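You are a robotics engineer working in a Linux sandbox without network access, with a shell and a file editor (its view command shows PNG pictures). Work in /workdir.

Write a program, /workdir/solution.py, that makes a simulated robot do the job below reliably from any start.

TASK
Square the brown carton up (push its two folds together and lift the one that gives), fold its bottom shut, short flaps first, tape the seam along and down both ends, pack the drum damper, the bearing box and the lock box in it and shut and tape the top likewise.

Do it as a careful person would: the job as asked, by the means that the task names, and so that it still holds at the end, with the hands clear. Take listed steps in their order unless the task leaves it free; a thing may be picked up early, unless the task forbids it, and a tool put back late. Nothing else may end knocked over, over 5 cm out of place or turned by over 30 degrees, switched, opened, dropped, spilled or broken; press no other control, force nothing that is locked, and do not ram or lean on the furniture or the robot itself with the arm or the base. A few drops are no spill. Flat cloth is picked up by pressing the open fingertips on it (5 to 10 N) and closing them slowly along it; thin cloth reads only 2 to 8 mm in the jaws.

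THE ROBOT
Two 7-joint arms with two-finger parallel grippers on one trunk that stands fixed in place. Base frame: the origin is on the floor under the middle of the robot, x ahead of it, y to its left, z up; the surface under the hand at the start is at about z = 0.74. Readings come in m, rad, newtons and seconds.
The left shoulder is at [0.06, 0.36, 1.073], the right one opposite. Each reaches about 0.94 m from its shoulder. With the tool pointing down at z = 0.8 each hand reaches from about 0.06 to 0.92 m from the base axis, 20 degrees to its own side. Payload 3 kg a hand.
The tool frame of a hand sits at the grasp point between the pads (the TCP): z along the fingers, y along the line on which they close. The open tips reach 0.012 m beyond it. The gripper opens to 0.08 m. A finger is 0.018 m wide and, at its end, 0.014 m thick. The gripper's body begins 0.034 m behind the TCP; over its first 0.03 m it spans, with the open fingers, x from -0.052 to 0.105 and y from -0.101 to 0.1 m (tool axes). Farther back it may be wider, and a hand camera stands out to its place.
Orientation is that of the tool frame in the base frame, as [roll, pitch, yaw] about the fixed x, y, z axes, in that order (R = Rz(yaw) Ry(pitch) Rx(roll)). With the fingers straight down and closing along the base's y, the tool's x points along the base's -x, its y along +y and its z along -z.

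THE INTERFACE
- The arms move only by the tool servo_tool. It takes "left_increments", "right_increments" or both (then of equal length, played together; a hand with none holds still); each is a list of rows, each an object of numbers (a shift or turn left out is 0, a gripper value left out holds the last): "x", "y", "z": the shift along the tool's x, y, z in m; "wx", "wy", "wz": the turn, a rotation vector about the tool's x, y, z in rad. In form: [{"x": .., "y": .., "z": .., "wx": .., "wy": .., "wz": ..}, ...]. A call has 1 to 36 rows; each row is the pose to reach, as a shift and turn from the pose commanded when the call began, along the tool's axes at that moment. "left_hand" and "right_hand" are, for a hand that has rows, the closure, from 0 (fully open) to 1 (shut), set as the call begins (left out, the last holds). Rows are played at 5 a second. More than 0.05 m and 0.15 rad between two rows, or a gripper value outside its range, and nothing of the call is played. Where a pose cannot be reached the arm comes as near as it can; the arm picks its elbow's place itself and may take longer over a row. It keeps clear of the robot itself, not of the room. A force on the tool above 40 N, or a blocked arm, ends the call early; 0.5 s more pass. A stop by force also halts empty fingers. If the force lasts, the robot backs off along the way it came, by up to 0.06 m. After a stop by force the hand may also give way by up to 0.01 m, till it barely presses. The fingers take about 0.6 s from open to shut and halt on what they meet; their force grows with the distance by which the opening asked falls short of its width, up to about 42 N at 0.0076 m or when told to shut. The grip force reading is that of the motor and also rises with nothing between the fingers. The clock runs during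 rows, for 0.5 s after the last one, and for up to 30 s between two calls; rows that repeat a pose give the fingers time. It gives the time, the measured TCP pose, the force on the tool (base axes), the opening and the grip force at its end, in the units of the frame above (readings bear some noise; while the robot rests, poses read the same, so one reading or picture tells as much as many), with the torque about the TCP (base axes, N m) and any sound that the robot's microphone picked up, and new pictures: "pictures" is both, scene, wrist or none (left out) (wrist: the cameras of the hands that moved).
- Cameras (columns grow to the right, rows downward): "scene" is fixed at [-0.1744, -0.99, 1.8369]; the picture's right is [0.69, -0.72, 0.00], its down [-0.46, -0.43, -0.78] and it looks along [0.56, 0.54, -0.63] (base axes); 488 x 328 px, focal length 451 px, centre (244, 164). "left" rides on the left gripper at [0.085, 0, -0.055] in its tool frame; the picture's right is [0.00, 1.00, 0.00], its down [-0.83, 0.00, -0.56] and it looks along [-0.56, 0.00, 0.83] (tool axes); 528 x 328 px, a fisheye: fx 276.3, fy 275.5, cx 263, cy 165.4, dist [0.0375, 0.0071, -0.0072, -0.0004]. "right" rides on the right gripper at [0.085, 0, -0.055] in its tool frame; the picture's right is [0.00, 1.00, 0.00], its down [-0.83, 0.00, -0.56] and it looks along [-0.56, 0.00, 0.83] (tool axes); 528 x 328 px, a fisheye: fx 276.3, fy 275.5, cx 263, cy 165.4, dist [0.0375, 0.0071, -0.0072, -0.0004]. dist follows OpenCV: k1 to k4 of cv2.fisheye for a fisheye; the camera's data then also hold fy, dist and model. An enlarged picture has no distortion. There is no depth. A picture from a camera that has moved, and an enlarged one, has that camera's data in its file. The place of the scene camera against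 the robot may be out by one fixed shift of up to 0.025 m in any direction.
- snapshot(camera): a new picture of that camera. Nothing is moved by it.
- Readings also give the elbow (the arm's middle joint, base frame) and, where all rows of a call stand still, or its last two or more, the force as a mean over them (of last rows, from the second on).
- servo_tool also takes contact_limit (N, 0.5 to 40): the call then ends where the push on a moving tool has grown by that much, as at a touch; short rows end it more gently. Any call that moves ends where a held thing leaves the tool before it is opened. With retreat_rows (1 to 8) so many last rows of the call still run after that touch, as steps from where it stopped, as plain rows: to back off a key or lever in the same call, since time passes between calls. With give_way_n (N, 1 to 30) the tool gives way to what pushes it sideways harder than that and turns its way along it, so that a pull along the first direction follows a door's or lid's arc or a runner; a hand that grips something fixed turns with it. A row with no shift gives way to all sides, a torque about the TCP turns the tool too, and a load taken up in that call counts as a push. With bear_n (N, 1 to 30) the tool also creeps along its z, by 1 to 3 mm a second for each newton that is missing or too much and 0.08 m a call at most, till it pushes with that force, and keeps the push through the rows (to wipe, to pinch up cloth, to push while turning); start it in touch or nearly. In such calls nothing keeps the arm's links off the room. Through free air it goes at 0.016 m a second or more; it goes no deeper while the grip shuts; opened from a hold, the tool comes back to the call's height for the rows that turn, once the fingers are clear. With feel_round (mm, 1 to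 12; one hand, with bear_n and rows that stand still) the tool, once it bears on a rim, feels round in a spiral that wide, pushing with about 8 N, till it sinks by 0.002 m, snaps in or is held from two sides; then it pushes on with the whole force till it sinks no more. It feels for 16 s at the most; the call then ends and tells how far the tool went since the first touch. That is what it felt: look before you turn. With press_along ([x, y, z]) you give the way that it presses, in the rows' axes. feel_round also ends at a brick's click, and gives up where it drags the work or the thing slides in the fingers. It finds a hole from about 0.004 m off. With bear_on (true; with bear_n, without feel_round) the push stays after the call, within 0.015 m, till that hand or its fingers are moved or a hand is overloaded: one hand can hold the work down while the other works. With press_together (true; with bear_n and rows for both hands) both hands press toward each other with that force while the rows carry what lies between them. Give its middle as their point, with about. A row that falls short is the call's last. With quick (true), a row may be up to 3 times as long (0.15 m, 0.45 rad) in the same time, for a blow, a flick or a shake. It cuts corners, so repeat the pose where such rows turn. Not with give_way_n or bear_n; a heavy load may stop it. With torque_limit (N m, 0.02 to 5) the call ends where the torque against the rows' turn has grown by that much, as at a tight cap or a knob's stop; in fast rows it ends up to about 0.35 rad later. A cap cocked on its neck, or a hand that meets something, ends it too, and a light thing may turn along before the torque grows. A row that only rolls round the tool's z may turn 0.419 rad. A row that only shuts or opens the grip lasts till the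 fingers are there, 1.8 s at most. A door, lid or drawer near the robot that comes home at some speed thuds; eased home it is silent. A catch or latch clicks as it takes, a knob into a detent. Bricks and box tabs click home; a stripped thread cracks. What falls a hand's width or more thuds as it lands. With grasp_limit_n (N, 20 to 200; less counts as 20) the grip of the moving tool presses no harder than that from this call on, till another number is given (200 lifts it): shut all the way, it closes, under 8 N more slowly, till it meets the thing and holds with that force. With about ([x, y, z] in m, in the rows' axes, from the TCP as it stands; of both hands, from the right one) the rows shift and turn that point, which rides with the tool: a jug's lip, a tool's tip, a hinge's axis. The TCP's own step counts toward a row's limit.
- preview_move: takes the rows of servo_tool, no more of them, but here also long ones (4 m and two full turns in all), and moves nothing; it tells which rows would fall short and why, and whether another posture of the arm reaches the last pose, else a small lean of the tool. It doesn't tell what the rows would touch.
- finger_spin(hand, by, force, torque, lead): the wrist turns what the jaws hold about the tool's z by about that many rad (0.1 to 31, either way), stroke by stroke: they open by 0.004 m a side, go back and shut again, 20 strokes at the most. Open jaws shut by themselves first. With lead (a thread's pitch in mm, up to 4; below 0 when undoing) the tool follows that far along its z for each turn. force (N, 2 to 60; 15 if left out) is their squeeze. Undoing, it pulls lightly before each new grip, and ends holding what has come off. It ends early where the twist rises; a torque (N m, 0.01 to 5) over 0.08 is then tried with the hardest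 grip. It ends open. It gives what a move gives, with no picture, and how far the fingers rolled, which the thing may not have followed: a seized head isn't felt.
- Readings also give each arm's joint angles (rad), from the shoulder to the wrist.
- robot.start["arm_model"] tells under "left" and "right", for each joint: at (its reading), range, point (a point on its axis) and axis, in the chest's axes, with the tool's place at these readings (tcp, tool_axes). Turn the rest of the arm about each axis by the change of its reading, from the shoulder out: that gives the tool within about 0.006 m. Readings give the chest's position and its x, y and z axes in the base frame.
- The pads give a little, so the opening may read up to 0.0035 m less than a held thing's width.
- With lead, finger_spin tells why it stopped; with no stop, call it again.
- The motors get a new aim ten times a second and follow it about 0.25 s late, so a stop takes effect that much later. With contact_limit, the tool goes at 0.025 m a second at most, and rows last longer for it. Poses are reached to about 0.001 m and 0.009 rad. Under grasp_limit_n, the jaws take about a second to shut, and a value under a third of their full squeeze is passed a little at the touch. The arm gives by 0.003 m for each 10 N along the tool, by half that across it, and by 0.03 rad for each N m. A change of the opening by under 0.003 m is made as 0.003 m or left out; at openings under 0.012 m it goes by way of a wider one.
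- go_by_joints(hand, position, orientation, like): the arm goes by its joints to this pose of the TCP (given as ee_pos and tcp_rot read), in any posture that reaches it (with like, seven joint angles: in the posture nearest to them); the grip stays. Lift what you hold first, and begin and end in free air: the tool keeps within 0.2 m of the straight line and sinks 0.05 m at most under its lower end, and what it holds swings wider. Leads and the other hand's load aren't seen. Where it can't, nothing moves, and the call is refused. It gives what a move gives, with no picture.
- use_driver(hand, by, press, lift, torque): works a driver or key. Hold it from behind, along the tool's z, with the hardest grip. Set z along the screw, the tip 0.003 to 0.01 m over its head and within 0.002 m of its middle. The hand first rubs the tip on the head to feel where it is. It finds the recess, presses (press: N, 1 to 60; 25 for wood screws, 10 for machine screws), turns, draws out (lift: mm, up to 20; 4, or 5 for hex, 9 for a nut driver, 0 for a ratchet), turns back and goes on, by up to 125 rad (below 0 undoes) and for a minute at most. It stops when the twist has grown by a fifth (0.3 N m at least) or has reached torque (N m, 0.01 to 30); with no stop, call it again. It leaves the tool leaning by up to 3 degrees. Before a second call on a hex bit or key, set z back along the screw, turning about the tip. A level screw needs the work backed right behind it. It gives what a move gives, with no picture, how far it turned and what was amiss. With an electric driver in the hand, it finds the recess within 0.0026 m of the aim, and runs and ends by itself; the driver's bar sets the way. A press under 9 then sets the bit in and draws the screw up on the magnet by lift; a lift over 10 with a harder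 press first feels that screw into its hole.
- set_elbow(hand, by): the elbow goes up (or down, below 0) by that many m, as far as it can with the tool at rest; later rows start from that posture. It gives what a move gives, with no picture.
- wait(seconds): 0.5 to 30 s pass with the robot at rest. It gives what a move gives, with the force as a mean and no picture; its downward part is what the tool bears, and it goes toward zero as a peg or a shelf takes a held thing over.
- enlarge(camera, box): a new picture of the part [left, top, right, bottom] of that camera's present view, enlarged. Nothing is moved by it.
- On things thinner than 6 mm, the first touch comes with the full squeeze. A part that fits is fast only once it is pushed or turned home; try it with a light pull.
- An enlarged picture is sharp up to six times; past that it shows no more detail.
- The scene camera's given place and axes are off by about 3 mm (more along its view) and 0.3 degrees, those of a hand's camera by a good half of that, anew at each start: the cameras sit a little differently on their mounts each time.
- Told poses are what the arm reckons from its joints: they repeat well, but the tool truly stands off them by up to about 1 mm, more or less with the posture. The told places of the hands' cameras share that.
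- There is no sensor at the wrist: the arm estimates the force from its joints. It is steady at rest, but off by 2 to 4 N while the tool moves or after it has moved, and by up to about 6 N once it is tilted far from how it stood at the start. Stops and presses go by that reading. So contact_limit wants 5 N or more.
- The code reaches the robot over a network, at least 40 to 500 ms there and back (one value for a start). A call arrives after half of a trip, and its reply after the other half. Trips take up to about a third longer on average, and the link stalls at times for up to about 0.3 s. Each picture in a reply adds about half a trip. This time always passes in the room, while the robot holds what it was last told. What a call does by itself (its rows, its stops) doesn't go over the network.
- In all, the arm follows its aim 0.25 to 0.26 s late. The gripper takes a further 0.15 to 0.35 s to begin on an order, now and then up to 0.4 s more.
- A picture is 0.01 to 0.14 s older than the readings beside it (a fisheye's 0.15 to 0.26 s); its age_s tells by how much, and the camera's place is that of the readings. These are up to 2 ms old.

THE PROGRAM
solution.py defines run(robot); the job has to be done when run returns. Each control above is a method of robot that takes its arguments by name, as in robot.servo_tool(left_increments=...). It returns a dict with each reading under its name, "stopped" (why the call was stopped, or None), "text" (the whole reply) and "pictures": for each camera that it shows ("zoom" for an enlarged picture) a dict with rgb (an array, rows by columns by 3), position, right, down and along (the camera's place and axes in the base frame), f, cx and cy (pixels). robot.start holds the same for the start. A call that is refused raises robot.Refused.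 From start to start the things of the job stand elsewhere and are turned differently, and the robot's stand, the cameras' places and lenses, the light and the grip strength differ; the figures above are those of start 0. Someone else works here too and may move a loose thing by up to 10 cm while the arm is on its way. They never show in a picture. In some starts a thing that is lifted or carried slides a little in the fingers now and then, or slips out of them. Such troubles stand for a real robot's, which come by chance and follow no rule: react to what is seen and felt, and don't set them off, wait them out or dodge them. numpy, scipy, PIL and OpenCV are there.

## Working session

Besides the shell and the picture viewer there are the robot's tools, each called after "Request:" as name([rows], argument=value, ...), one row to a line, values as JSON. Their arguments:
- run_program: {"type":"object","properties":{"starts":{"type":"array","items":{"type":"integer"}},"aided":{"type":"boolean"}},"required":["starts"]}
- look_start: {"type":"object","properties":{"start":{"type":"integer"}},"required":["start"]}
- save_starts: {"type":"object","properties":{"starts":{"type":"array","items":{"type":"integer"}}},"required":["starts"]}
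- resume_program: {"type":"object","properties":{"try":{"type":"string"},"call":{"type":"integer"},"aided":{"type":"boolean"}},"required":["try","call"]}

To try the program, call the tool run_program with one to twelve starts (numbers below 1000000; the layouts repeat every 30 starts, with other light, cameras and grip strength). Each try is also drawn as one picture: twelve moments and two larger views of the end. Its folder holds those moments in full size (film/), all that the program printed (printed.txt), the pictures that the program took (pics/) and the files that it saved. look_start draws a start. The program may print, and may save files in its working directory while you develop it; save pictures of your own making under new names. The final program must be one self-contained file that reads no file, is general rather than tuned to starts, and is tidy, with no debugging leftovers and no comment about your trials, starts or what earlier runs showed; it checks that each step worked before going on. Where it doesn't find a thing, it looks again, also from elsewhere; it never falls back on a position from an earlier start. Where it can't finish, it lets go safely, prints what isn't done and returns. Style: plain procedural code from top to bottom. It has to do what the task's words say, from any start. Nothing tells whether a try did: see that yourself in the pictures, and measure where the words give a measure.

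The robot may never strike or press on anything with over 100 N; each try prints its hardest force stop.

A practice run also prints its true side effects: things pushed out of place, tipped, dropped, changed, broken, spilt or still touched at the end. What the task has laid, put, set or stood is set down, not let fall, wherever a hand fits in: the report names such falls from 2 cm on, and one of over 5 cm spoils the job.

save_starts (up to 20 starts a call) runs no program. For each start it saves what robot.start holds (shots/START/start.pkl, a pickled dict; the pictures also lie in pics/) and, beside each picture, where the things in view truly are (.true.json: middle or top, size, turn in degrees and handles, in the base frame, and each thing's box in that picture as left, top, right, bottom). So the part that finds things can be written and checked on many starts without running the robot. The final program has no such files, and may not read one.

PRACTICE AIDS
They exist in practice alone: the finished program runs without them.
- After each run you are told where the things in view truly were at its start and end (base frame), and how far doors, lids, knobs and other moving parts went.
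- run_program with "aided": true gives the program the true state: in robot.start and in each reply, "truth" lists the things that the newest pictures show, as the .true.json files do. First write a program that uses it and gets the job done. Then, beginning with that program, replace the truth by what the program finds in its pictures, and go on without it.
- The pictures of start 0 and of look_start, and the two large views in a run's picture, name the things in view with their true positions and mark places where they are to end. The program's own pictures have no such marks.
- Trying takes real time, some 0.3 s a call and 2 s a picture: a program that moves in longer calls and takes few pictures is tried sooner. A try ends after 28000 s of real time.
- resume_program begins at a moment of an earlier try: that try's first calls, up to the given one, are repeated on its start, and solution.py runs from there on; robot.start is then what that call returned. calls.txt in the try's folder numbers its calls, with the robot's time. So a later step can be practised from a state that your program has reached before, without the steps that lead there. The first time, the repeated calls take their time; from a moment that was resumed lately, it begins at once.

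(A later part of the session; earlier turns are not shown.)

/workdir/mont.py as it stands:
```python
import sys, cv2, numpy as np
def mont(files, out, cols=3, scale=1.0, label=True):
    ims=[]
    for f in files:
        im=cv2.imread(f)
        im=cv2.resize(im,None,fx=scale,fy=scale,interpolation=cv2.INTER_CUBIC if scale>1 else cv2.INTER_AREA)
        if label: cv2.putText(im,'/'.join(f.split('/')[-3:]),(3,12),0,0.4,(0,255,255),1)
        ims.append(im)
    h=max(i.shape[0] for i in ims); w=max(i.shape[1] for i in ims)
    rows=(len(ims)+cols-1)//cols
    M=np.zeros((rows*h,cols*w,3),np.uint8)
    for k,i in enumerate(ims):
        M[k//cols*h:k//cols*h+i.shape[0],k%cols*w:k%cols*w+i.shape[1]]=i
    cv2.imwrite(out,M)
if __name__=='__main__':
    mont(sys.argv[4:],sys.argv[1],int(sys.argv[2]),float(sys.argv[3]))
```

```bash
cd /workdir && sed -n 501,990p p3_job.py
```

```text
    go(pusher(0, 0.018), holder(0, 0.018), step=0.02)
    S.carton.short = 45
    go([pusher(a) for a in (0, 15, 35, 55, 72, 85, 90, 90)], [holder(a) for a in (0, 15, 30, 40, 50, 62, 75, 90)], step=0.006, rest=2)
    go([shifted(S.aim["left"], [-0.012, 0.005, 0.025]), shifted(S.aim["left"], [-0.04, 0.07, 0.1])], step=0.025)


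def at_long_flap(hand, angle):
    """The pose in which the hand's fingertips bear on the long flap of its side."""
    place, normal = on_flap(SIDE[hand] * Y, WIDTH / 2, angle, np.interp(angle, (-78, 0, 45), (0.055, 0.064, 0.048)))
    axes = downward(90 * SIDE[hand], np.interp(angle, (-78, 0, 45, 90), (-75, -60, -60, -47)))
    return rim() @ pose(place + normal * 0.008 * abs(normal @ axes[:, 0]), axes) @ pose([0, 0, -0.012])


def at_flap_edge(hand, angle):
    """The pose in which the fingers' ends bear on the long flap's edge, so that they also press the carton down."""
    corner = on_flap(SIDE[hand] * Y, WIDTH / 2, angle, FLAP - 0.003)[0]
    return rim() @ pose(corner, downward(90 * SIDE[hand], np.interp(angle, (15, 45), (-35, -47)))) @ pose([0.001, 0, -0.012])


def fold_long_flap(hand, along):
    """Fold the long flap on the hand's side shut from where it rests, that far along it, and keep it down."""
    rest, S.carton.long[HANDS.index(hand)] = S.carton.long[HANDS.index(hand)], 45
    if -20 < rest < 40:
        path = [at_flap_edge(hand, a) for a in np.linspace(rest - 5, 45, 8)] + [at_long_flap(hand, a) for a in (65, 78, 90)]
        before = path[0] @ pose([0, 0, -0.015])
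    else:
        path = [at_long_flap(hand, a) for a in np.linspace(max(rest - 15, -80), 90, 12)]
        before = shifted(path[0], [0, 0.04 * SIDE[hand], 0.015])
    before, *path = (shifted(T, rim()[:3, 0] * along) for T in [before] + path)
    travel(**{hand: shifted(before, [0, 0.02 * SIDE[hand], rim()[2, 3] + 0.14 - before[2, 3]])}, opening={hand: 0.064})
    go(**{hand: before}, step=0.025)
    go(**{hand: path}, step=0.006, rest=2)


def bear_down(at_height):
    """Lower the left hand from just over the shut flaps till it presses on them, and return that push."""
    free = reading("left", "contact_force")[2]
    for z in np.arange(-0.002, -0.0105, -0.001):
        go(at_height(z), step=0.008, rest=2)
        push = reading("left", "contact_force")[2] - free
        if push > 8.5:
            break
    return push


def fold_long_flaps():
    """Fold the long flaps over the short ones; the left hand is left holding both, a finger on either side of the seam."""
    def across_seam(z, y=0.0):
        return rim() @ fingertip([-0.07, y, z], downward(180, -40), 1)

    fold_long_flap("left", 0)
    lift_to(rim()[2, 3] + 0.13, ["right"])
    fold_long_flap("right", 0.05)
    go([at_long_flap("left", a) for a in (75, 60, 45, 30, 15)], step=0.02)
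    go(shifted(S.aim["left"], [-0.04, 0.04, 0.05]))
    travel(across_seam(0.1, 0.03), opening={"left": 0.08})
    go([across_seam(0.058, 0.024), across_seam(0.032)], step=0.012, contact_limit=20)
    go(across_seam(0.022), rest=3, opening={"left": 0.052})
    must(bear_down(across_seam) < 25, "the long flaps do not lie shut under the hand")
    go(right=[shifted(S.aim["right"], [0, -0.01, 0.03]), shifted(S.aim["right"], [0, -0.14, 0.14])])
    S.carton.short, S.carton.long = 90, [90, 90]


def fold_shut(hold_short_flaps):
    """Have the right hand hold the short flaps down, unless a long flap lies over them already, and fold the long ones."""
    for _ in range(3):
        try:
            if max(S.carton.long) < 25:
                hold_short_flaps()
            fold_long_flaps()
            return
        except NotDone as trouble:
            print(f"Folding the flaps anew: {trouble}.")
            back_off()
            check_carton("the carton was upset while its flaps were folded")
    raise NotDone("the flaps could not be folded shut")


def shut_bottom():
    crease_short_flaps()
    must(check_carton("the carton was upset while its bottom was folded").short > 50, "the short bottom flaps did not fold")
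    bring_to_spot("the carton could not be turned round")
    fold_shut(press_short_flaps)


def spread_long_flaps():
    """Bend both long top flaps outward, so that the hand gets down to the rim."""
    def inside(angles, up=0.0):
        ways = []
        for hand in HANDS:
            out, axes = SIDE[hand] * Y, downward(90 * SIDE[hand], -12)
            places = [on_flap(out, WIDTH / 2, -angle, 0.052) for angle in angles]
            ways.append([rim() @ pose(place - normal * (BOARD + 0.008 * abs(normal @ axes[:, 0])) + up * Z, axes) @ pose([0, 0, -0.012])
                         for place, normal in places])
        return ways

    travel(*(way[0] for way in inside([-14], 0.05)), opening={hand: 0.064 for hand in HANDS})
    go(*inside([-14]), step=0.02)
    go(*inside([0, 15, 30, 45, 60, 75, 90, 105, 120, 130]), step=0.008, rest=6)
    go(*inside([110, 90, 70, 55]), step=0.012)
    go(*(raised(S.aim[hand], 0.07) for hand in HANDS))
    S.carton.long = [-70, -70]
    must(max(check_carton("the top flaps did not spread").long) < -45, "the top flaps did not spread")


# ---------------------------------------------------------------- packing

# Where the hand lets each part go, in the rim's frame: x, y and its camera's heading.
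BERTHS = {DAMPER: (-0.04, -0.027, -9), BEARING: (0.055, 0.012, 180), LOCK: (-0.056, 0.016, 0)}


def lower_into_carton(part):
    """Carry the held part over the carton and down till the hand meets the rim. Returns whether it got that low."""
    x, y, heading = BERTHS[part.name]
    for side, height in ((1, 0.17), (-1, 0.06)):
        T = rim() @ pose([x, y * side, -0.03], downward(heading * side, -PACKING_LEAN))
        start = raised(S.aim["left"], T[2, 3] + height - S.aim["left"][2, 3])
        if not move([start] + way_to("left", raised(T, height), start) + [raised(T, 0.06)], step=0.03, rest=1):
            return False
        move(T, step=0.006, rest=1, contact_limit=15)
        middle = at(measured("left") @ inv(S.held.grip), Z * part.size[2] / 2)
        if middle[2] - part.size[2] / 2 < TABLE + 2 * BOARD + 0.043:
            return True
    return False


def pack(name):
    for _ in range(8):
        make_ready(name)
        if not on_spot(0.03, 8):
            slide_open_carton(0)
        if not pick_up("left", name, True):
            continue
        part = S.held.part
        if lower_into_carton(part) and still_held():
            set_jaws("left", part.size[1] + 0.008)
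            S.held = None
        lift_to(rim()[2, 3] + 0.14, ["left"])
        if still_held():
            set_down(part.pose, 0.24)
        check_carton("the carton was upset while it was packed")
        if see_inside(look(), name):
            del S.parts[name]
            return
        search_part(name)
    raise NotDone(f"the {name} could not be packed")


# ---------------------------------------------------------------- taping

# The tool pose in the gun's frame. The hand leans over the handle, so that the heavy nose has no room to sink.
GUN_HOLD = pose(GUN_GRIP, downward(180, -20))


def find_gun():
    """Look for the tape gun until it is seen twice in one place: from close by, else from other places higher up."""
    for attempt in range(6):
        close = viewing("right", S.gun[:3, 3], 180 + np.clip(bearing_of(S.gun[:3, 0]), -30, 30), 0, 0.34)
        for view in (close, pose([0.52 + 0.06 * (attempt % 2), -0.33 - 0.05 * attempt, 1.12], downward(180))):
            travel(right=view, opening={"right": 0.08})
            straighten(["right"])
            seen = see_gun(look(["right"]))
            if seen is not None:
                (distance, angle), S.gun = apart(seen, S.gun), seen
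                if distance < 0.02 and angle < 10:
                    return
                break
    raise NotDone("the tape gun is not to be seen lying on its side")


def grip_gun(grip):
    T = S.gun @ grip
    down = (move(right=way_to("right", raised(T, 0.1)) + [raised(T, 0.04)], opening={"right": 0.048})
            and move(right=T, step=0.01, rest=1, contact_limit=12))
    S.gun_in_hand = down and abs(set_jaws("right", 0) - GUN_HANDLE) < 0.004
    if not S.gun_in_hand:
        release_gun()
    return S.gun_in_hand


def release_gun():
    set_jaws("right", 0.048)
    S.gun_in_hand = False
    lift_to(max(S.aim["right"][2, 3] + 0.05, TABLE + 0.2), ["right"])


def gun_held():
    if S.gun_in_hand and (jaws("right") < GUN_HANDLE - 0.008 or reading("right", "gripper_force") < 5):
        print("The tape gun slipped out of the fingers.")
        S.gun_in_hand = False
    return S.gun_in_hand


def drag_gun():
    """Press the fingertips on the hub of a gun that lies too near the carton to be gripped, and drag it away."""
    there = pose([S.gun_home[0, 3], S.spot[1] - 0.36, TABLE], S.gun[:3, :3])
    start, end = pressing("right", [at(S.gun, GUN_HUB), at(there, GUN_HUB)], 15)
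    travel(right=raised(start, 0.17), opening={"right": 0})
    if move(right=raised(start, 0.01), step=0.02, rest=1, contact_limit=12) and move(right=raised(start, -0.004), step=0.004, rest=2):
        move(right=raised(end, -0.004), step=0.012, rest=1)
        S.gun = there
    lift_to(TABLE + 0.2, ["right"])


def slide_gun_home():
    """Slide a gun that has fallen toward its place, as far as the wrist can turn it."""
    if S.gun[1, 3] > S.spot[1] - 0.28:
        drag_gun()
        return
    for share in (1, 0.75, 0.5, 0.25):
        there = blend(S.gun, S.gun_home, share)
        for grip in (GUN_HOLD, pose(GUN_GRIP, downward(180, 5)), pose(GUN_GRIP, downward(0, 15)), pose(GUN_GRIP, downward(0, -5))):
            turn = heading_of("right", there @ grip) - heading_of("right", S.gun @ grip)
            if in_reach("right", S.gun @ grip) and in_reach("right", there @ grip) and abs(turn) < 181:
                if grip_gun(grip):
                    move(right=[raised(blend(S.gun, there, s), 0.003) @ grip for s in np.linspace(0, 1, 9)] + [there @ grip], step=0.02, rest=1)
                    release_gun()
                    S.gun = there
                return
    raise NotDone("the tape gun lies out of reach")


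def take_gun():
    for _ in range(7):
        find_gun()
        S.gun_home = S.gun if S.gun_home is None else S.gun_home
        distance, angle = apart(S.gun, S.gun_home)
        if distance > 0.12 or angle > 45:
            slide_gun_home()
        elif grip_gun(GUN_HOLD):
            return
    raise NotDone("the tape gun could not be taken")


def put_gun_back():
    """Lay the gun, held flat, where it lay at first, and see to it if it has left the fingers on the way."""
    T = S.gun_home @ pose(GUN_ROLLER) @ S.roller
    there = gun_held() and move(right=[raised(T, 0.035), raised(T, 0.015)], step=0.03, rest=1)
    if gun_held():
        must(there or apart(S.aim["right"], T)[0] < 0.02, "the tape gun could not be carried back")
        move(right=raised(T, -0.001), step=0.002, rest=1, contact_limit=9)
    release_gun()
    for _ in range(5):
        find_gun()
        distance, angle = apart(S.gun, S.gun_home)
        if distance < 0.02 and angle < 12:
            return
        slide_gun_home()
    raise NotDone("the tape gun could not be put back")


def hanging(lean):
    """The gun's axes with its roller down and its handle leaning toward the robot."""
    return rot(Y, -lean) @ np.column_stack([-Z, X, -Y])


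def gun_at(x, z, lean, y=0.0):
    """The tool pose with the roller's axle at x, y, z from the middle of the seam."""
    return S.seam @ pose([x, y, z], hanging(lean)) @ S.roller


def roller_place(T):
    return at(inv(S.seam) @ T @ inv(S.roller), [0, 0, 0])


def by_roller(path):
    """The path with poses put in, so that the gun turns about its roller."""
    frames = [T @ inv(S.roller) for T in [S.aim["right"], *path]]
    return [blend(A, B, s) @ S.roller for A, B in zip(frames, frames[1:]) for s in np.linspace(0, 1, 2 + int(apart(A, B)[1] / 8.5))[1:]]


def beside_carton():
    """Tool poses low over the table, from the gun held flat to its hanging with the roller down."""
    middle, flat, upright = on_table(*rim()[:2, 3]), pose([0.16, -0.33, 0.065]), pose([0.14, -0.23, 0.055], hanging(6))
    return [middle @ raised(blend(flat, upright, s), 0.015 * sin(180 * s)) @ S.roller for s in np.linspace(0, 1, 7)]


def bring_gun():
    """Carry the gun behind the carton's far end. Returns whether it still sits in the hand as it was taken."""
    S.seam, S.roller = rim() @ pose([0, 0, BOARD / 2]), pose(-GUN_ROLLER) @ GUN_HOLD
    lane = beside_carton()
    for path in ([raised(S.aim["right"], 0.035)] + lane + [shifted(lane[-1], Y * 0.23)], [gun_at(0.132, -WALL / 2, 7)]):
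        there = move(right=path, step=0.03, turn=7, rest=2)
        if not gun_held():
            return False
        slid = see_slide(look(["right"])[0])
        S.roller = pose([-slid, 0, 0]) @ S.roller
        if slid or not there:
            return False
    return True


def withdraw_gun():
    """Take the gun off the carton, from wherever the roller is, and hold it flat beside it."""
    x, y, z = roller_place(S.aim["right"])
    if abs(y) < 0.1:
        clear = x + np.clip(x, -0.02, 0.01), z + (0.04 if z > -0.02 else 0.008), np.interp(x, (-0.1, 0.02), (38, 3))
        move(right=by_roller([gun_at(*clear, y)]), step=0.01, turn=5)
        move(right=gun_at(*clear, -0.16), step=0.02)
    if gun_held() and S.aim["right"][2, 2] > -0.6:
        move(right=beside_carton()[::-1], step=0.03, turn=7)


def lay_tape():
    """Roll a strip up the far end, along the seam and down the near end, while the left hand holds the flaps shut.

    On the ends the roller's pressure is told by its lag behind the aim and by the handle prying the jaws open,
    on the seam by the force reading.
    The tape is heard to rip off the roll as it is laid, and to snap where it is cut.
    """
    def lag():
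        return roller_place(measured("right"))[0] - roller_place(S.aim["right"])[0]

    def push():
        return free - reading("right", "contact_force")[0]

    def from_side(z):
        return S.seam @ fingertip([0.02, 0.055, z], downward(90, -45), 1)

    def roll(path, step=0.004):
        go(right=by_roller(path if isinstance(path, list) else [path]), step=step, turn=3.5, rest=2)
        must(gun_held() and jaws("right") < handle + 0.0027, "the roller is caught")
        return S.sounds

    def allow_for_twist(x):
        """Reckon with the gun's nose having sunk in the jaws, and with the roller's aim being at x."""
        S.roller = pose(S.roller[:3, 3], rot(Z, 2800 * (jaws("right") - handle)) @ GUN_HOLD[:3, :3])
        S.seam = S.seam @ pose([roller_place(S.aim["right"])[0] - x, 0, 0])

    leg, handle, slack, weight, start, strip = -WALL / 2, jaws("right"), lag(), reading("right", "contact_force")[2], [], []
    for x in (0.116, 0.113, 0.113, 0.113):
        start += roll(gun_at(x, leg, 7))
        lack = 0.1187 - x - (lag() - slack) - 6 * (jaws("right") - handle)
        S.seam = S.seam @ pose([-np.clip(lack, -0.005, 0.005), 0, 0])
        if x < 0.115 and abs(lack) < 0.0015:
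            break
    for x in (0.11, 0.106, 0.102, 0.098, 0.094):
        start += roll([gun_at(x + 0.002, leg + 0.002, 7), gun_at(x, leg + 0.01, 7)], 0.005)
        if start[-1:] == ["rip"]:
            break
    must(start[-1:] == ["rip"], "the tape does not stick")
    strip += roll(gun_at(x - 0.003, -0.01, 17))
    for z in np.arange(0.008, 0.04, 0.003):
        strip += roll(gun_at(0.112, z, 10))
        if lag() - slack < 0.0025:
            break
    S.roller = pose([0.008 - z, 0, 0]) @ S.roller
    strip += roll([gun_at(0.111, 0.019, 3), gun_at(0.099, 0.019, 3)])
    for x, tries in ((0.099, 6), (0.08, 2), (0.055, 2), (0.02, 1)):
        for _ in range(tries):
            strip += roll(gun_at(x, 0.0115, 3), 0.005)
            lack = 10 - (reading("right", "contact_force")[2] - weight)
            if abs(lack) < 3:
                break
            S.roller = pose([np.clip(lack * 0.00018, -0.002, 0.002), 0, 0]) @ S.roller
    go([shifted(S.aim["left"], [-0.01, 0, 0.025]), shifted(S.aim["left"], [-0.02, 0.08, 0.05])], step=0.02)
    go([S.seam @ pose([-0.07, 0.14, 0.08], downward(150)), S.seam @ pose([-0.02, 0.13, 0.07], downward(95, -10)), from_side(0.02)], opening={"left": 0.064})
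    bear_down(from_side)
    for part in np.split(np.linspace(0, 1, 12), 2):
        strip += roll([gun_at(0.02 - 0.12 * s, 0.0115 - 0.0015 * s, 3 + 32 * s) for s in part], 0.006)
    strip += roll([gun_at(-0.112, 0.011, 40), gun_at(-0.124, 0.007, 48), gun_at(-0.128, -0.003, 54), gun_at(-0.128, -0.012, 60)])
    slack, free = lag(), reading("right", "contact_force")[0]
    for x in (-0.127, *np.arange(-0.124, -0.097, 0.002)):
        strip += roll(gun_at(x, -0.012, 84))
        if "rip" in S.sounds or slack - lag() > 0.0035 or jaws("right") > handle + 0.0007 or push() > 8.5:
            break
    allow_for_twist(-0.12)
    strip += roll(gun_at(-0.1175, leg + 0.016, 84))
    must("snap" not in strip and strip.count("rip") > 7, "the strip broke on the way")
    allow_for_twist(-0.118)
    end = roll(gun_at(-0.1165, leg, 84))
    allow_for_twist(-0.117)
    x, z = -0.121, leg
    end += roll(gun_at(x, z, 84))
    for _ in range(14):
        end += roll(gun_at(x, z, 36), 0.005)
        if end[-1:] == ["snap"]:
            return
        allow_for_twist(x)
        x, z = (x - 0.004, z + 0.006) if push() > 7 else (x + 0.002, z)
    raise NotDone("the blade did not cut the tape")


def check_tape():
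    """Look at the seam from both sides and at both ends of the carton. Returns whether the tape lies all along."""
    pictures = look()
    for hand, end in zip(HANDS, (-1, 1)):
        view = pose(at(rim(), [0.145 * end, 0, 0.07]), downward(90 - 90 * end, 11 * end + 3))
        travel(**{hand: raised(view, 0.05)})
        go(**{hand: view})
        pictures += look([hand])
        stand_by([hand])
    return see_tape(pictures)


def fetch_gun():
    for _ in range(5):
        take_gun()
        if bring_gun():
            return
        withdraw_gun()
        put_gun_back()
    raise NotDone("the tape gun could not be brought to the carton")


def leave_flaps():
    go([raised(S.aim["left"], 0.08), shifted(S.aim["left"], [-0.02, 0.1, 0.15])], step=0.03)


def tape_seam(which):
    """Tape the flaps that the left hand holds shut. A carton that has been pushed off the work spot is first set back on it."""
    S.gun_home, upset = None, f"the carton was upset while its {which} was taped"
    for _ in range(5):
        if not on_spot(0.02, 6):
            leave_flaps()
            check_carton(upset)
            carry_carton([0, 0, 0.01], 0, upset)
            fold_shut(press_short_flaps)
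        holding = S.aim["left"]
        fetch_gun()
        try:
            go(holding, step=0.003, rest=1)
            lay_tape()
            whole = True
        except NotDone as trouble:
            print(f"While taping the {which}: {trouble}.")
            whole = False
        withdraw_gun()
        leave_flaps()
        put_gun_back()
        if min(check_carton(upset).long) > 65 and whole and check_tape():
            S.carton.short, S.carton.long = 90, [90, 90]
            return
        print(f"The {which} needs another strip.")
        fold_shut(press_short_flaps)
    raise NotDone(f"the tape does not hold the {which} shut")


# ---------------------------------------------------------------- the job

def let_go():
    """Put down what is held and take the hands away."""
    back_off()
    try:
        if gun_held():
            withdraw_gun()
            put_gun_back()
        if still_held():
            set_down(S.held.part.pose, 0.24)
    except NotDone as trouble:
        print(f"While letting go: {trouble}.")
    if gun_held() or still_held():
        hand = "right" if gun_held() else S.held.hand
        move(**{hand: raised(S.aim[hand], TABLE - S.aim[hand][2, 3])}, step=0.005, contact_limit=8)
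    move(opening={hand: 0.08 for hand in HANDS}, rest=4)
    lift_to(1.05)


STEPS = (
    ("finding the things", survey),
    ("clearing a place to work on", clear_work_spot),
    ("squaring the carton up", square_up),
    ("standing it bottom up", lambda: carry_carton([0, -0.01, 0], 90, "the carton did not come to stand bottom up")),
    ("folding the bottom shut", shut_bottom),
    ("taping the bottom", lambda: tape_seam("bottom")),
    ("turning the carton upright", turn_upright),
    ("spreading the top flaps", spread_long_flaps),
    ("packing the drum damper", lambda: pack(DAMPER)),
    ("packing the bearing box", lambda: pack(BEARING)),
    ("packing the lock box", lambda: pack(LOCK)),
    ("folding the top shut", lambda: fold_shut(fold_short_flaps)),
    ("taping the top", lambda: tape_seam("top")),
)


def run(robot):
    S.robot, S.reply, S.sounds, S.carton, S.held, S.gun_in_hand = robot, robot.start, [], None, None, False
    S.aim = {hand: measured(hand) for hand in HANDS}
    for number, (_, step) in enumerate(STEPS):
        try:
            step()
        except (NotDone, robot.Refused) as trouble:
            print(f"Stopped: {trouble}. Not done: " + "; ".join(name for name, _ in STEPS[number:]) + ".")
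            let_go()
            return
    print("The carton is packed and taped at the bottom and the top.")
```

View /workdir/runs/087_start2029/film.png

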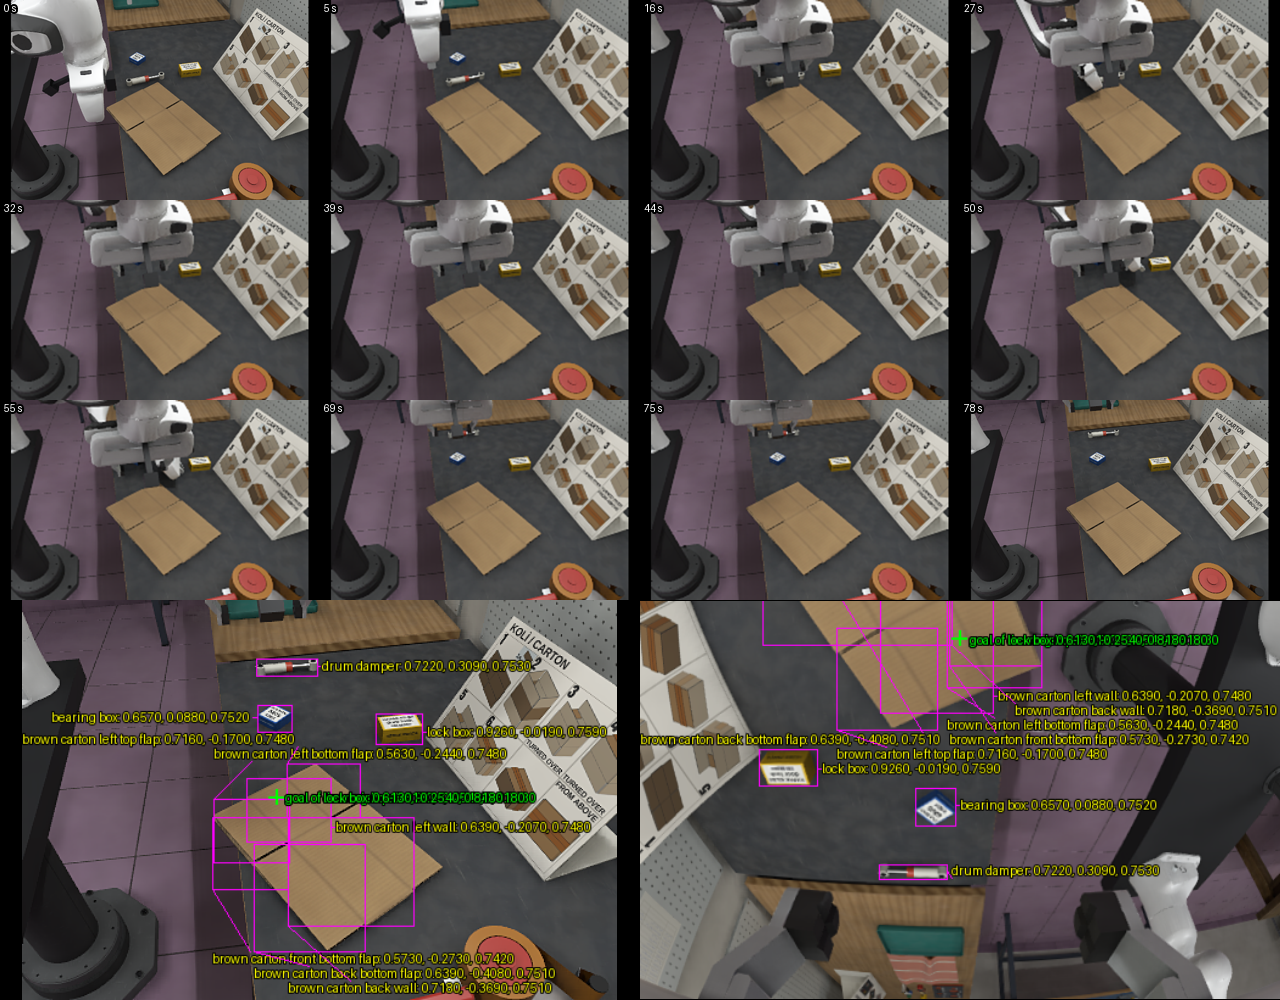

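```bash
cd /workdir && cat runs/087_start2029/printed.txt; cut -c1-170 runs/087_start2029/calls.txt | head -70; ls runs/087_start2029 runs/087_start2029/film runs/087_start2029/pics | head -70
```

```text
The fingers missed the lock box.
Stopped: the lock box is out of reach. Not done: clearing a place to work on; squaring the carton up; standing it bottom up; folding the bottom shut; taping the bottom; turning the carton upright; spreading the top flaps; packing the drum damper; packing the bearing box; packing the lock box; folding the top shut; taping the top.
1 0.9 s servo_tool
2 3.7 s servo_tool
3 5.0 s wait
4 5.3 s snapshot
5 5.8 s snapshot
6 9.8 s servo_tool
7 16.1 s servo_tool
8 17.2 s go_by_joints
9 18.6 s wait
10 19.0 s snapshot
11 21.7 s servo_tool
12 24.3 s servo_tool
13 26.7 s servo_tool
14 30.8 s servo_tool
15 32.1 s servo_tool
16 34.4 s servo_tool
17 37.0 s servo_tool
18 38.8 s servo_tool
19 40.8 s servo_tool
20 44.0 s servo_tool
21 45.1 s go_by_joints
22 46.4 s wait
23 46.7 s snapshot
24 49.6 s servo_tool
25 52.2 s servo_tool
26 54.8 s servo_tool
27 57.2 s servo_tool
28 59.4 s servo_tool
29 61.6 s servo_tool
30 62.6 s go_by_joints
31 69.4 s servo_tool
32 70.7 s wait
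33 71.0 s snapshot
34 71.5 s snapshot
35 75.0 s servo_tool
36 76.2 s servo_tool
37 78.1 s servo_tool
runs/087_start2029:
calls.txt
film
film.png
pics
printed.txt
solution.py

runs/087_start2029/film:
00_0s.png
01_5s.png
02_16s.png
03_27s.png
04_32s.png
05_39s.png
06_44s.png
07_50s.png
08_55s.png
09_69s.png
10_75s.png
11_78s.png

runs/087_start2029/pics:
000_left.json
000_left.png
000_right.json
000_right.png
000_scene.json
000_scene.png
004_left.json
004_left.png
006_right.json
006_right.png
012_left.json
012_left.png
030_left.json
030_left.png
044_left.json
044_left.png
045_right.json
045_right.png
```

```bash
cd /workdir && cat v/verify.py; cat v/verify2.py; cat brief.sh; cat mk3.py; cat aid.py
```

```text
import sys, glob, json, os, cv2, numpy as np
sys.path.insert(0,'/workdir')
run=sys.argv[1]; out=sys.argv[2]; starts=sys.argv[3:]
rows=[]
for s in starts:
    d=f'runs/{run}_start{s}/pics'
    fs=sorted(glob.glob(d+'/*.png'),key=lambda f:int(os.path.basename(f).split('_')[0]))
    info=[(f,json.load(open(f[:-4]+'.json'))) for f in fs if 'scene' not in f]
    # end views: consecutive left then right pictures low, near the carton's ends
    ends=[]
    for i,(f,j) in enumerate(info[:-1]):
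        p=np.array(j['position']); q=np.array(info[i+1][1]['position'])
        if 'left' in f and 'right' in info[i+1][0] and p[0]<0.5 and q[0]>0.82 and abs(p[1]-q[1])<0.1 and p[2]<1.06:
            ends.append(i)
    pick=[]
    for i in (ends[0],ends[-1]) if len(ends)>1 else ends:
        pick+= [info[i-1][0],info[i][0],info[i+1][0]]
    ims=[]
    for f in pick:
        im=cv2.imread(f)[10:270,134:394].copy(); im=cv2.resize(im,(208,208),interpolation=cv2.INTER_AREA)
        cv2.putText(im,f'{s} '+os.path.basename(f)[:-4],(3,12),0,0.4,(0,255,255),1); ims.append(im)
    while len(ims)<6: ims.append(np.zeros((208,208,3),np.uint8))
    print(s,len(ends),[os.path.basename(info[i][0]) for i in ends])
    rows.append(np.hstack(ims))
cv2.imwrite(out,np.vstack(rows))
import sys, glob, json, os, cv2, numpy as np
run=sys.argv[1]; out=sys.argv[2]; starts=sys.argv[3:]
cells=[]
for s in starts:
    d=f'runs/{run}_start{s}'
    fs=[f for f in sorted(glob.glob(d+'/pics/*.png'),key=lambda f:int(os.path.basename(f).split('_')[0])) if 'scene' not in f]
    info=[(f,json.load(open(f[:-4]+'.json'))) for f in fs]
    n=[int(os.path.basename(f).split('_')[0]) for f in fs]
    # last close look at a part by the left hand, then the following paired looks
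    single=[i for i,(f,j) in enumerate(info) if 'left' in f and not (i+1<len(n) and n[i+1]==n[i]+1) and j['position'][1]>0.05]
    i=single[-1]
    pairs=[k for k in range(i+1,len(n)-1) if 'left' in fs[k] and n[k+1]==n[k]+1][:2]
    k=pairs[-1]
    ims=[cv2.resize(cv2.imread(f)[40:240,164:364],(200,200)) for f in (fs[k],fs[k+1])]
    ims=[np.uint8(255*(im/255.)**0.7) for im in ims]
    film=sorted(glob.glob(d+'/film/*.png'))
    a,b=cv2.imread(film[0]),cv2.imread(film[-1])
    mix=cv2.resize(cv2.addWeighted(a,0.35,b,0.65,0),(280,200),interpolation=cv2.INTER_AREA)
    cell=np.hstack(ims+[mix]); cv2.putText(cell,f'{s} '+os.path.basename(fs[k]),(3,12),0,0.4,(0,255,255),1)
    cells.append(cell)
    print(s,'left close looks',len(single),'pictures',len(fs))
while len(cells)%2: cells.append(cells[0]*0)
cv2.imwrite(out,np.vstack([np.hstack(cells[i:i+2]) for i in range(0,len(cells),2)]))
#!/bin/bash
# brief.sh RUN : the notable lines of a run's logs
for d in runs/$1_start*; do echo "--- $d"; grep -E "  ! |None \| None|False|\| None" $d/seen.txt | cut -c1-${2:-190}; grep ingrip $d/seen.txt | awk -F'[][]' '{split($2,a,","); if (a[1]>6||a[1]<-6) print}' ; cat $d/printed.txt; done
#!/usr/bin/env python3
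# mk3.py USE [RUN STEPNUMBER [LAST]] : builds solution.py with the shim, resuming at a step of an earlier run
import sys,json,ast
a=sys.argv[1:]+['']*4; first,last,call,state=0,99,0,None
if a[1]:
    st=json.load(open('runs/%s/states.json'%a[1])); first=int(a[2]); last=int(a[3] or 99)
    src=open('p3_job.py').read(); import re
    name=re.findall(r'^    \("([a-z ]+)", ',src[src.index('STEPS = ('):],re.M)[first]
    call,state=st[name]['call'],st[name]['S']; print('resume',a[1],'call',call,name)
s=''.join(open(f).read() for f in ('p1_base.py','p2_see.py','p3_job.py'))+'\nUSE, VERBOSE, FIRST, LAST, CALL0 = %r, 0, %d, %d, %d\nSTATE = %r\n'%(a[0],first,last,call,state)+open('aid.py').read()
ast.parse(s); open('solution.py','w').write(s)


# ================= development shim (not part of the final program)
import json, time, copy
AID = SimpleNamespace(truth={}, seen={}, n=0, looks=[], lo=None, calls=0, use=USE, verbose=VERBOSE)
LO, HI = np.array([-2.86, -1.73, -2.86, .105, -2.86, -.576, -3.65]), np.array([2.86, 1.73, 2.86, 3.04, 2.86, 3.12, 2.08])
def r3(v, n=3): return np.round(np.asarray(v, float), n).tolist()
def _keep(r, new=False):
    t = r.get('truth')
    if t:
        t = t.get('things', t) if isinstance(t, dict) else t
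        if new: AID.seen = {}
        AID.seen.update({a['name']: a for a in t}); AID.truth.update(AID.seen)
    return r
class Spy:
    def __init__(s, r): s.r = r; s.start = r.start; s.Refused = r.Refused
    def __getattr__(s, name):
        def f(**k):
            import sys
            r = _keep(getattr(s.r, name)(**k)); AID.calls += 1
            if name in ('servo_tool', 'set_elbow', 'go_by_joints'):
                fr = sys._getframe(1); chain = []
                while fr and fr.f_code.co_name != 'run':
                    if fr.f_code.co_name not in ('move', 'play', 'go', 'travel', '<lambda>'): chain.append('%s:%d' % (fr.f_code.co_name, fr.f_lineno))
                    fr = fr.f_back
                hs = [h for h in HANDS if h + '_increments' in k or k.get('hand') == h]
                out = []
                for h in hs:
                    q = np.array(r[h + '_joint angles']); m = np.minimum(q - LO, HI - q); m[3] -= 0.35
                    out.append('%s %s F%s w%.4f' % (h[0], r3(r[h + '_ee_pos'], 4), r3(r[h + '_contact_force'], 0), r[h + '_gripper_width']) + (' Q%d %s' % (m.argmin() + 1, r3(q, 2)) if m.min() < 0.12 or name != 'servo_tool' else ''))
                if chain and chain[0].startswith('roll:'):
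                    w = k['right_increments'][-1]; C = S.aim['right'] @ pose([w['x'], w['y'], w['z']], Rotation.from_rotvec([w['wx'], w['wy'], w['wz']]).as_matrix())
                    M = pose(r['right_ee_pos'], Rotation.from_euler('xyz', r['right_tcp_rot']).as_matrix())
                    out = ['r %s F%s w%.4f aim %s lag %s' % (r3(r['right_ee_pos'], 4), r3(r['right_contact_force'], 1), r['right_gripper_width'], r3(roller_place(C)[::2] * 1000, 1), r3((roller_place(M) - roller_place(C))[::2] * 1000, 1))]
                    out.append('L%.0f' % r['left_contact_force'][2])
                extra = [l[:150] for l in r['text'].split('\n') if l and not l.startswith(('time', 'left_', 'right_', 'chest', 'left joints', 'right joints', 'stops so'))]
                print('#%d t%.0f %s' % (AID.calls, r['time'], chain[0] if chain else ''), *out, *extra, file=AID.log, flush=True)
                if (r['stopped'] and 'as was asked' not in r['stopped']) or any('reach' in e or 'short' in e for e in extra): print('  ! #%d' % AID.calls, chain[:2], str(r['stopped'] or extra)[:140], file=AID.seelog, flush=True)
                if chain and chain[0].startswith(('bring_gun', 'withdraw_gun')) and 'right' in hs and 'left' not in hs and S.gun_in_hand and 'contact_limit' not in k and robot_aided():
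                    g = {a['name']: a for a in (lambda t: t.get('things', t) if isinstance(t, dict) else t)(s.r.snapshot(camera='right').get('truth') or [])}.get('red tape gun'); AID.calls += 1
                    T = pose(r['right_ee_pos'], Rotation.from_euler('xyz', r['right_tcp_rot']).as_matrix())
                    if g: print('     ingrip #%d %s mm grip %.0f' % (AID.calls, r3((at(GUN_HOLD @ inv(T), g['centre']) - [0, 0, 0.029]) * 1000, 0), r['right_gripper_force']), file=AID.seelog, flush=True)
            return r
        return f
_play = play
def play(rows, options):
    ok = _play(rows, options)
    if not ok and not S.reply['stopped']:
        print('  ! #%d short' % AID.calls, [(h, r3(T[:3, 3], 4), r3(apart(T, measured(h)), 4)) for h, T in rows[-1].items()], [l[:200] for l in S.reply['text'].split('\n') if 'row' in l or 'short' in l], file=AID.seelog, flush=True)
    return ok
def robot_aided(): return bool(AID.truth)
_look = look
def look(hands=HANDS):
    AID.seen = {}
    pics = _look(hands); AID.n += 1
    AID.looks.append(dict(n=AID.n, call=AID.calls, step=AID.step, hands=list(hands), truth=copy.deepcopy(AID.seen), jaws=[jaws(h) for h in hands], tools=[measured(h).tolist() for h in HANDS], pos=[list(map(float, p['position'])) for p in pics],
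                          carton=None if not getattr(S, 'carton', None) else {k: np.asarray(v).tolist() for k, v in vars(S.carton).items()}))
    json.dump(AID.looks, open('looks.json', 'w'))
    return pics
def true_carton(seen, guess):
    P = []; Q = []
    side = {'front': (0, -.0765, .0505), 'back': (0, .0765, .0505), 'left': (.107, 0, .047), 'right': (-.107, 0, .047)}
    for n, t in seen.items():
        w = n.split()
        if n == 'brown carton': P.append((0, -.0765, 0)); Q.append(t['centre'])
        elif n.endswith('wall'): P.append((*side[w[2]][:2], 0)); Q.append(t['centre'])
        elif n.endswith('flap'): s = side[w[2]]; P.append((s[0], s[1], s[2] * (1 if w[3] == 'top' else -1))); Q.append(t['pivot'])
    if len(P) < 4: return None
    th = [t['now'] if 'back' not in n else 180 - t['now'] for n, t in seen.items() if n.endswith('wall')]; th = np.mean(th) if th else 90
    P = np.array(P); Q = np.array(Q); P[:, 0] -= P[:, 1] * cos(th); P[:, 1] *= sin(th)
    R = Rotation.align_vectors(Q - Q.mean(0), P - P.mean(0))[0].as_matrix(); c = Q.mean(0) - R @ P.mean(0)
    sg = np.sign(np.diag(R.T @ guess.pose[:3, :3])); R = R * sg
    off = Rotation.from_matrix(R @ guess.pose[:3, :3].T).as_rotvec(degrees=True)
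    end, other = ('top', 'bottom') if sg[2] > 0 else ('bottom', 'top')
    ang = lambda w, e: seen.get('brown carton %s %s flap' % (w, e), {}).get('now')
    names = ('back', 'front') if sg[1] > 0 else ('front', 'back')
    out = copy.deepcopy(guess); out.pose = pose([c[0], c[1], guess.pose[2, 3]], rot(Z, off[2]) @ guess.pose[:3, :3])
    out.shear = -sg[0] * sg[1] / np.tan(np.radians(th)); out.long = [g if ang(n, end) is None else ang(n, end) for n, g in zip(names, guess.long)]
    sh = [ang(w, end) for w in ('left', 'right') if ang(w, end) is not None]; out.short = min(sh) if sh else guess.short
    out.note = 'dz %.4f tip %.1f short %s other %s' % (c[2] - guess.pose[2, 3], np.hypot(*off[:2]), [ang(w, end) for w in ('left', 'right')], [ang(w, other) for w in side])
    out.bad = np.hypot(*off[:2]) > 15 or th < 45
    return out
def tell(c): return '%s yaw %.1f shear %.2f long %s' % (r3(c.pose[:2, 3], 4), wrap(bearing_of(c.pose[:3, np.argmin(abs(c.pose[2, :2]))]), 90), c.shear, r3(c.long, 0))
def both(name, true, show):
    real = globals().get(name)
    def f(*a):
        t = true(*a); v = None
        if real:
            t0 = time.process_time(); v = real(*a); t0 = time.process_time() - t0
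        if show: print(file=None if AID.verbose or name == 'see_carton' else AID.log, end=''); print('   %s #%d' % (name[4:], AID.calls), *[x for x in a[1:] if isinstance(x, str)], show(t, v) + (' (%.1fs)' % t0 if real and t0 > 3 else ''), file=AID.seelog, flush=True)
        return v if name in AID.use or 'all' in AID.use else t
    globals()[name] = f
def t_table(pics): S.edge = getattr(S, 'edge', 0.545)
def t_flat(pics):
    c = AID.seen.get('brown carton') or AID.seen.get('brown carton inside') and None
    if c: return on_table(*c['centre'][:2], c['yaw'] + 90) @ pose([0, -0.075, 0])
    c = AID.seen.get('brown carton front top flap')
    if c: return on_table(*c['pivot'][:2], bearing_of(np.subtract(c['centre'], c['pivot']))) @ pose([-0.0505, -0.075, 0])
def t_gun(pics):
    g = AID.seen.get('red tape gun')
    if not g and 'see_gun' not in AID.use and 'all' not in AID.use:
        S.robot.snapshot(camera='scene'); g = AID.truth.get('red tape gun')
        if not g:
            keep = dict(S.aim); go(right=pose([0.62, -0.5, 1.1], downward(180))); S.robot.snapshot(camera='right'); g = AID.truth.get('red tape gun'); go(right=keep['right'])
        AID.looks[-1]['truth']['red tape gun'] = g
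    return on_table(*g['centre'][:2], g['yaw']) if g else None
def t_part(pics, name, near=None):
    g = AID.seen.get(name)
    if not g: return None
    yaw = g['yaw'] if near is None else bearing_of(near.pose[:3, 0]) + wrap(g['yaw'] - bearing_of(near.pose[:3, 0]), 90 if name == BEARING else 180)
    if name == DAMPER: yaw = AID.rod + wrap(g['yaw'] - AID.rod, 180)
    return SimpleNamespace(name=name, size=PARTS[name], pose=on_table(*g['centre'][:2], yaw))
AID.rod = 20
def t_carton(pics, guess):
    c = true_carton(AID.seen, guess)
    if c is None: return None
    AID.note = c.note; bad = c.bad; del c.note, c.bad
    return None if bad else c
def t_inside(pics, name):
    g = AID.seen.get(name); AID.note = str(g and (r3(at(inv(rim()), g['centre'])), g['yaw'], g['tilt']))
    return bool(g) and bool(np.all(np.abs(at(inv(rim()), g['centre'])) < (0.1, 0.075, 0.1)))
def planar(t, v):
    if t is None or v is None: return '%s | %s' % tuple(None if a is None else (r3(a[:2, 3]), round(bearing_of(a[:3, 0]))) for a in (t, v))
    return 'true %s %.0f err %s mm %.1f deg' % (r3(t[:2, 3]), bearing_of(t[:3, 0]), r3((v - t)[:2, 3] * 1000, 1), wrap(bearing_of(v[:3, 0]) - bearing_of(t[:3, 0]), 90))
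if 'see_table' not in globals():
    see_table = t_table
    def is_table(points): return bool(np.all((points[:, 0] > S.edge) & (points[:, 1] < 0.47)))
both('see_flat', t_flat, planar); both('see_gun', t_gun, planar)
both('see_part', t_part, lambda t, v: planar(t and t.pose, v and v.pose))
both('see_carton', t_carton, lambda t, v: (tell(t) if t else 'None') + ' ' + getattr(AID, 'note', '') + ('' if v is None else ' | SEEN ' + tell(v)))
both('see_inside', t_inside, lambda t, v: '%s %s seen %s' % (t, AID.note, v))
def t_tape(pics):
    tiles = []; AID.note = ''
    for end, p in zip((-1, 1), pics[-2:]):
        zs, ys = np.arange(0.065, -0.06, -0.001), np.arange(-0.085, 0.085, 0.001)
        pts = at(S.carton.pose, plane(zs, ys, end * (LENGTH / 2 + BOARD))[..., ::-1])
        col = (evidence(sample(p, pts), 'tape')[:, np.abs(ys) < 0.012] > 0).mean(1) > 0.5
        AID.note += ''.join('#' if c else '.' for c in col[14::4]) + ' '
        tiles.append(np.uint8(np.nan_to_num(sample(dict(p, tones=np.float32(p['rgb'])), pts)))[:, :, ::-1])
    cv2.imwrite('legs_%d.png' % AID.calls, np.hstack(tiles))
    return True
both('see_tape', t_tape, lambda t, v: '%s %s' % (v, AID.note))
_run = run
AID.states = {}
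def dump(v):
    if isinstance(v, SimpleNamespace): return {'__ns': dump(vars(v))}
    if isinstance(v, dict): return {k: dump(x) for k, x in v.items()}
    if isinstance(v, np.ndarray): return {'__a': v.tolist()}
    if isinstance(v, tuple): return {'__t': [dump(x) for x in v]}
    if isinstance(v, list): return [dump(x) for x in v]
    return v.item() if isinstance(v, np.generic) else v
def undump(v):
        if '__ns' in v: return SimpleNamespace(**undump(v['__ns']))
        if '__a' in v: return np.array(v['__a'])
        if '__t' in v: return tuple(map(undump, v['__t']))
        return {k: undump(x) for k, x in v.items()}
    return [undump(x) for x in v] if isinstance(v, list) else v
def resume(): vars(S).update(undump(STATE))
def _named(name, step):
    def f():
        AID.states[name] = dict(call=AID.calls, S=dump({k: v for k, v in vars(S).items() if k in ('spot', 'edge', 'left_edge', 'carton', 'gun', 'gun_home', 'parts', 'flat', 'table', 'white')})); json.dump(AID.states, open('states.json', 'w'))
        AID.step = name; print('== %s #%d t%.0f' % (name, AID.calls, S.reply.get('time', 0)), file=AID.seelog, flush=True); print('==', name, file=AID.log); step()
    return f
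def run(robot):
    global STEPS
    AID.log = open('moves.txt', 'w'); AID.seelog = open('seen.txt', 'w'); AID.calls = CALL0; _keep(robot.start); robot = Spy(robot)
    if 'left_ee_pos' not in robot.start: robot.start = robot.wait(seconds=0.5)
    steps = STEPS[FIRST:LAST]
    if FIRST: steps = (('resume', resume),) + steps
    STEPS = tuple((n, _named(n, f)) for n, f in steps)
    _run(robot); AID.log.close()
```

```bash
cd /workdir && python3 mont.py v/a.png 3 0.85 runs/087_start2029/pics/004_left.png runs/087_start2029/pics/012_left.png runs/087_start2029/pics/030_left.png runs/087_start2029/pics/044_left.png runs/087_start2029/film/06_44s.png runs/087_start2029/film/07_50s.png runs/087_start2029/film/08_55s.png runs/087_start2029/film/09_69s.png runs/087_start2029/film/03_27s.png
```

```text
(no output)
```

View /workdir/v/a.png

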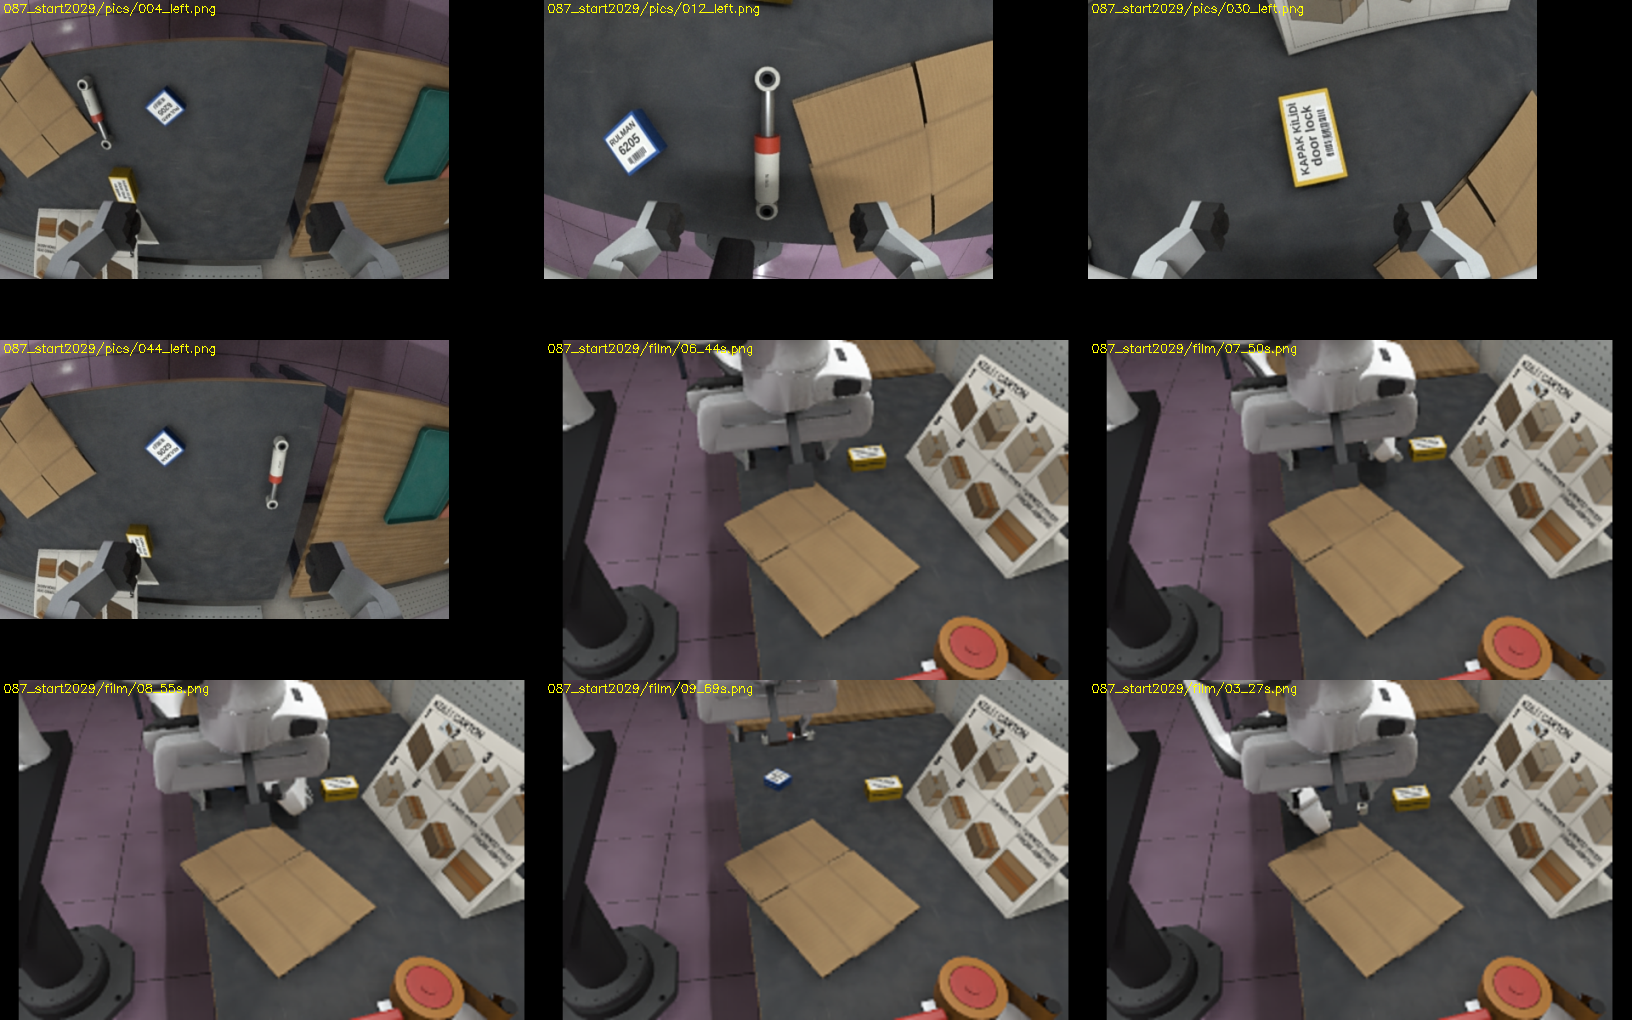

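```bash
cd /workdir && python3 v/verify.py 087 v/a.png 2022 2023 2024 2025 2026 2027 && python3 v/verify.py 087 v/b.png 2028 2030 2031 2032 2033 && python3 v/verify2.py 087 v/c.png 2022 2023 2024 2025 2026 2027 2028 2030 2031 2032 2033
```

```text
2022 2 ['241_left.png', '451_left.png']
2023 2 ['228_left.png', '438_left.png']
2024 2 ['213_left.png', '422_left.png']
2025 2 ['230_left.png', '442_left.png']
2026 2 ['240_left.png', '449_left.png']
2027 2 ['211_left.png', '420_left.png']
2028 2 ['240_left.png', '449_left.png']
2030 2 ['212_left.png', '453_left.png']
2031 2 ['260_left.png', '466_left.png']
2032 3 ['221_left.png', '353_left.png', '592_left.png']
2033 2 ['257_left.png', '466_left.png']
2022 left close looks 6 pictures 60
2023 left close looks 6 pictures 59
2024 left close looks 4 pictures 58
2025 left close looks 5 pictures 59
2026 left close looks 7 pictures 60
2027 left close looks 5 pictures 58
2028 left close looks 7 pictures 60
2030 left close looks 5 pictures 65
2031 left close looks 8 pictures 63
2032 left close looks 8 pictures 76
2033 left close looks 8 pictures 63
```

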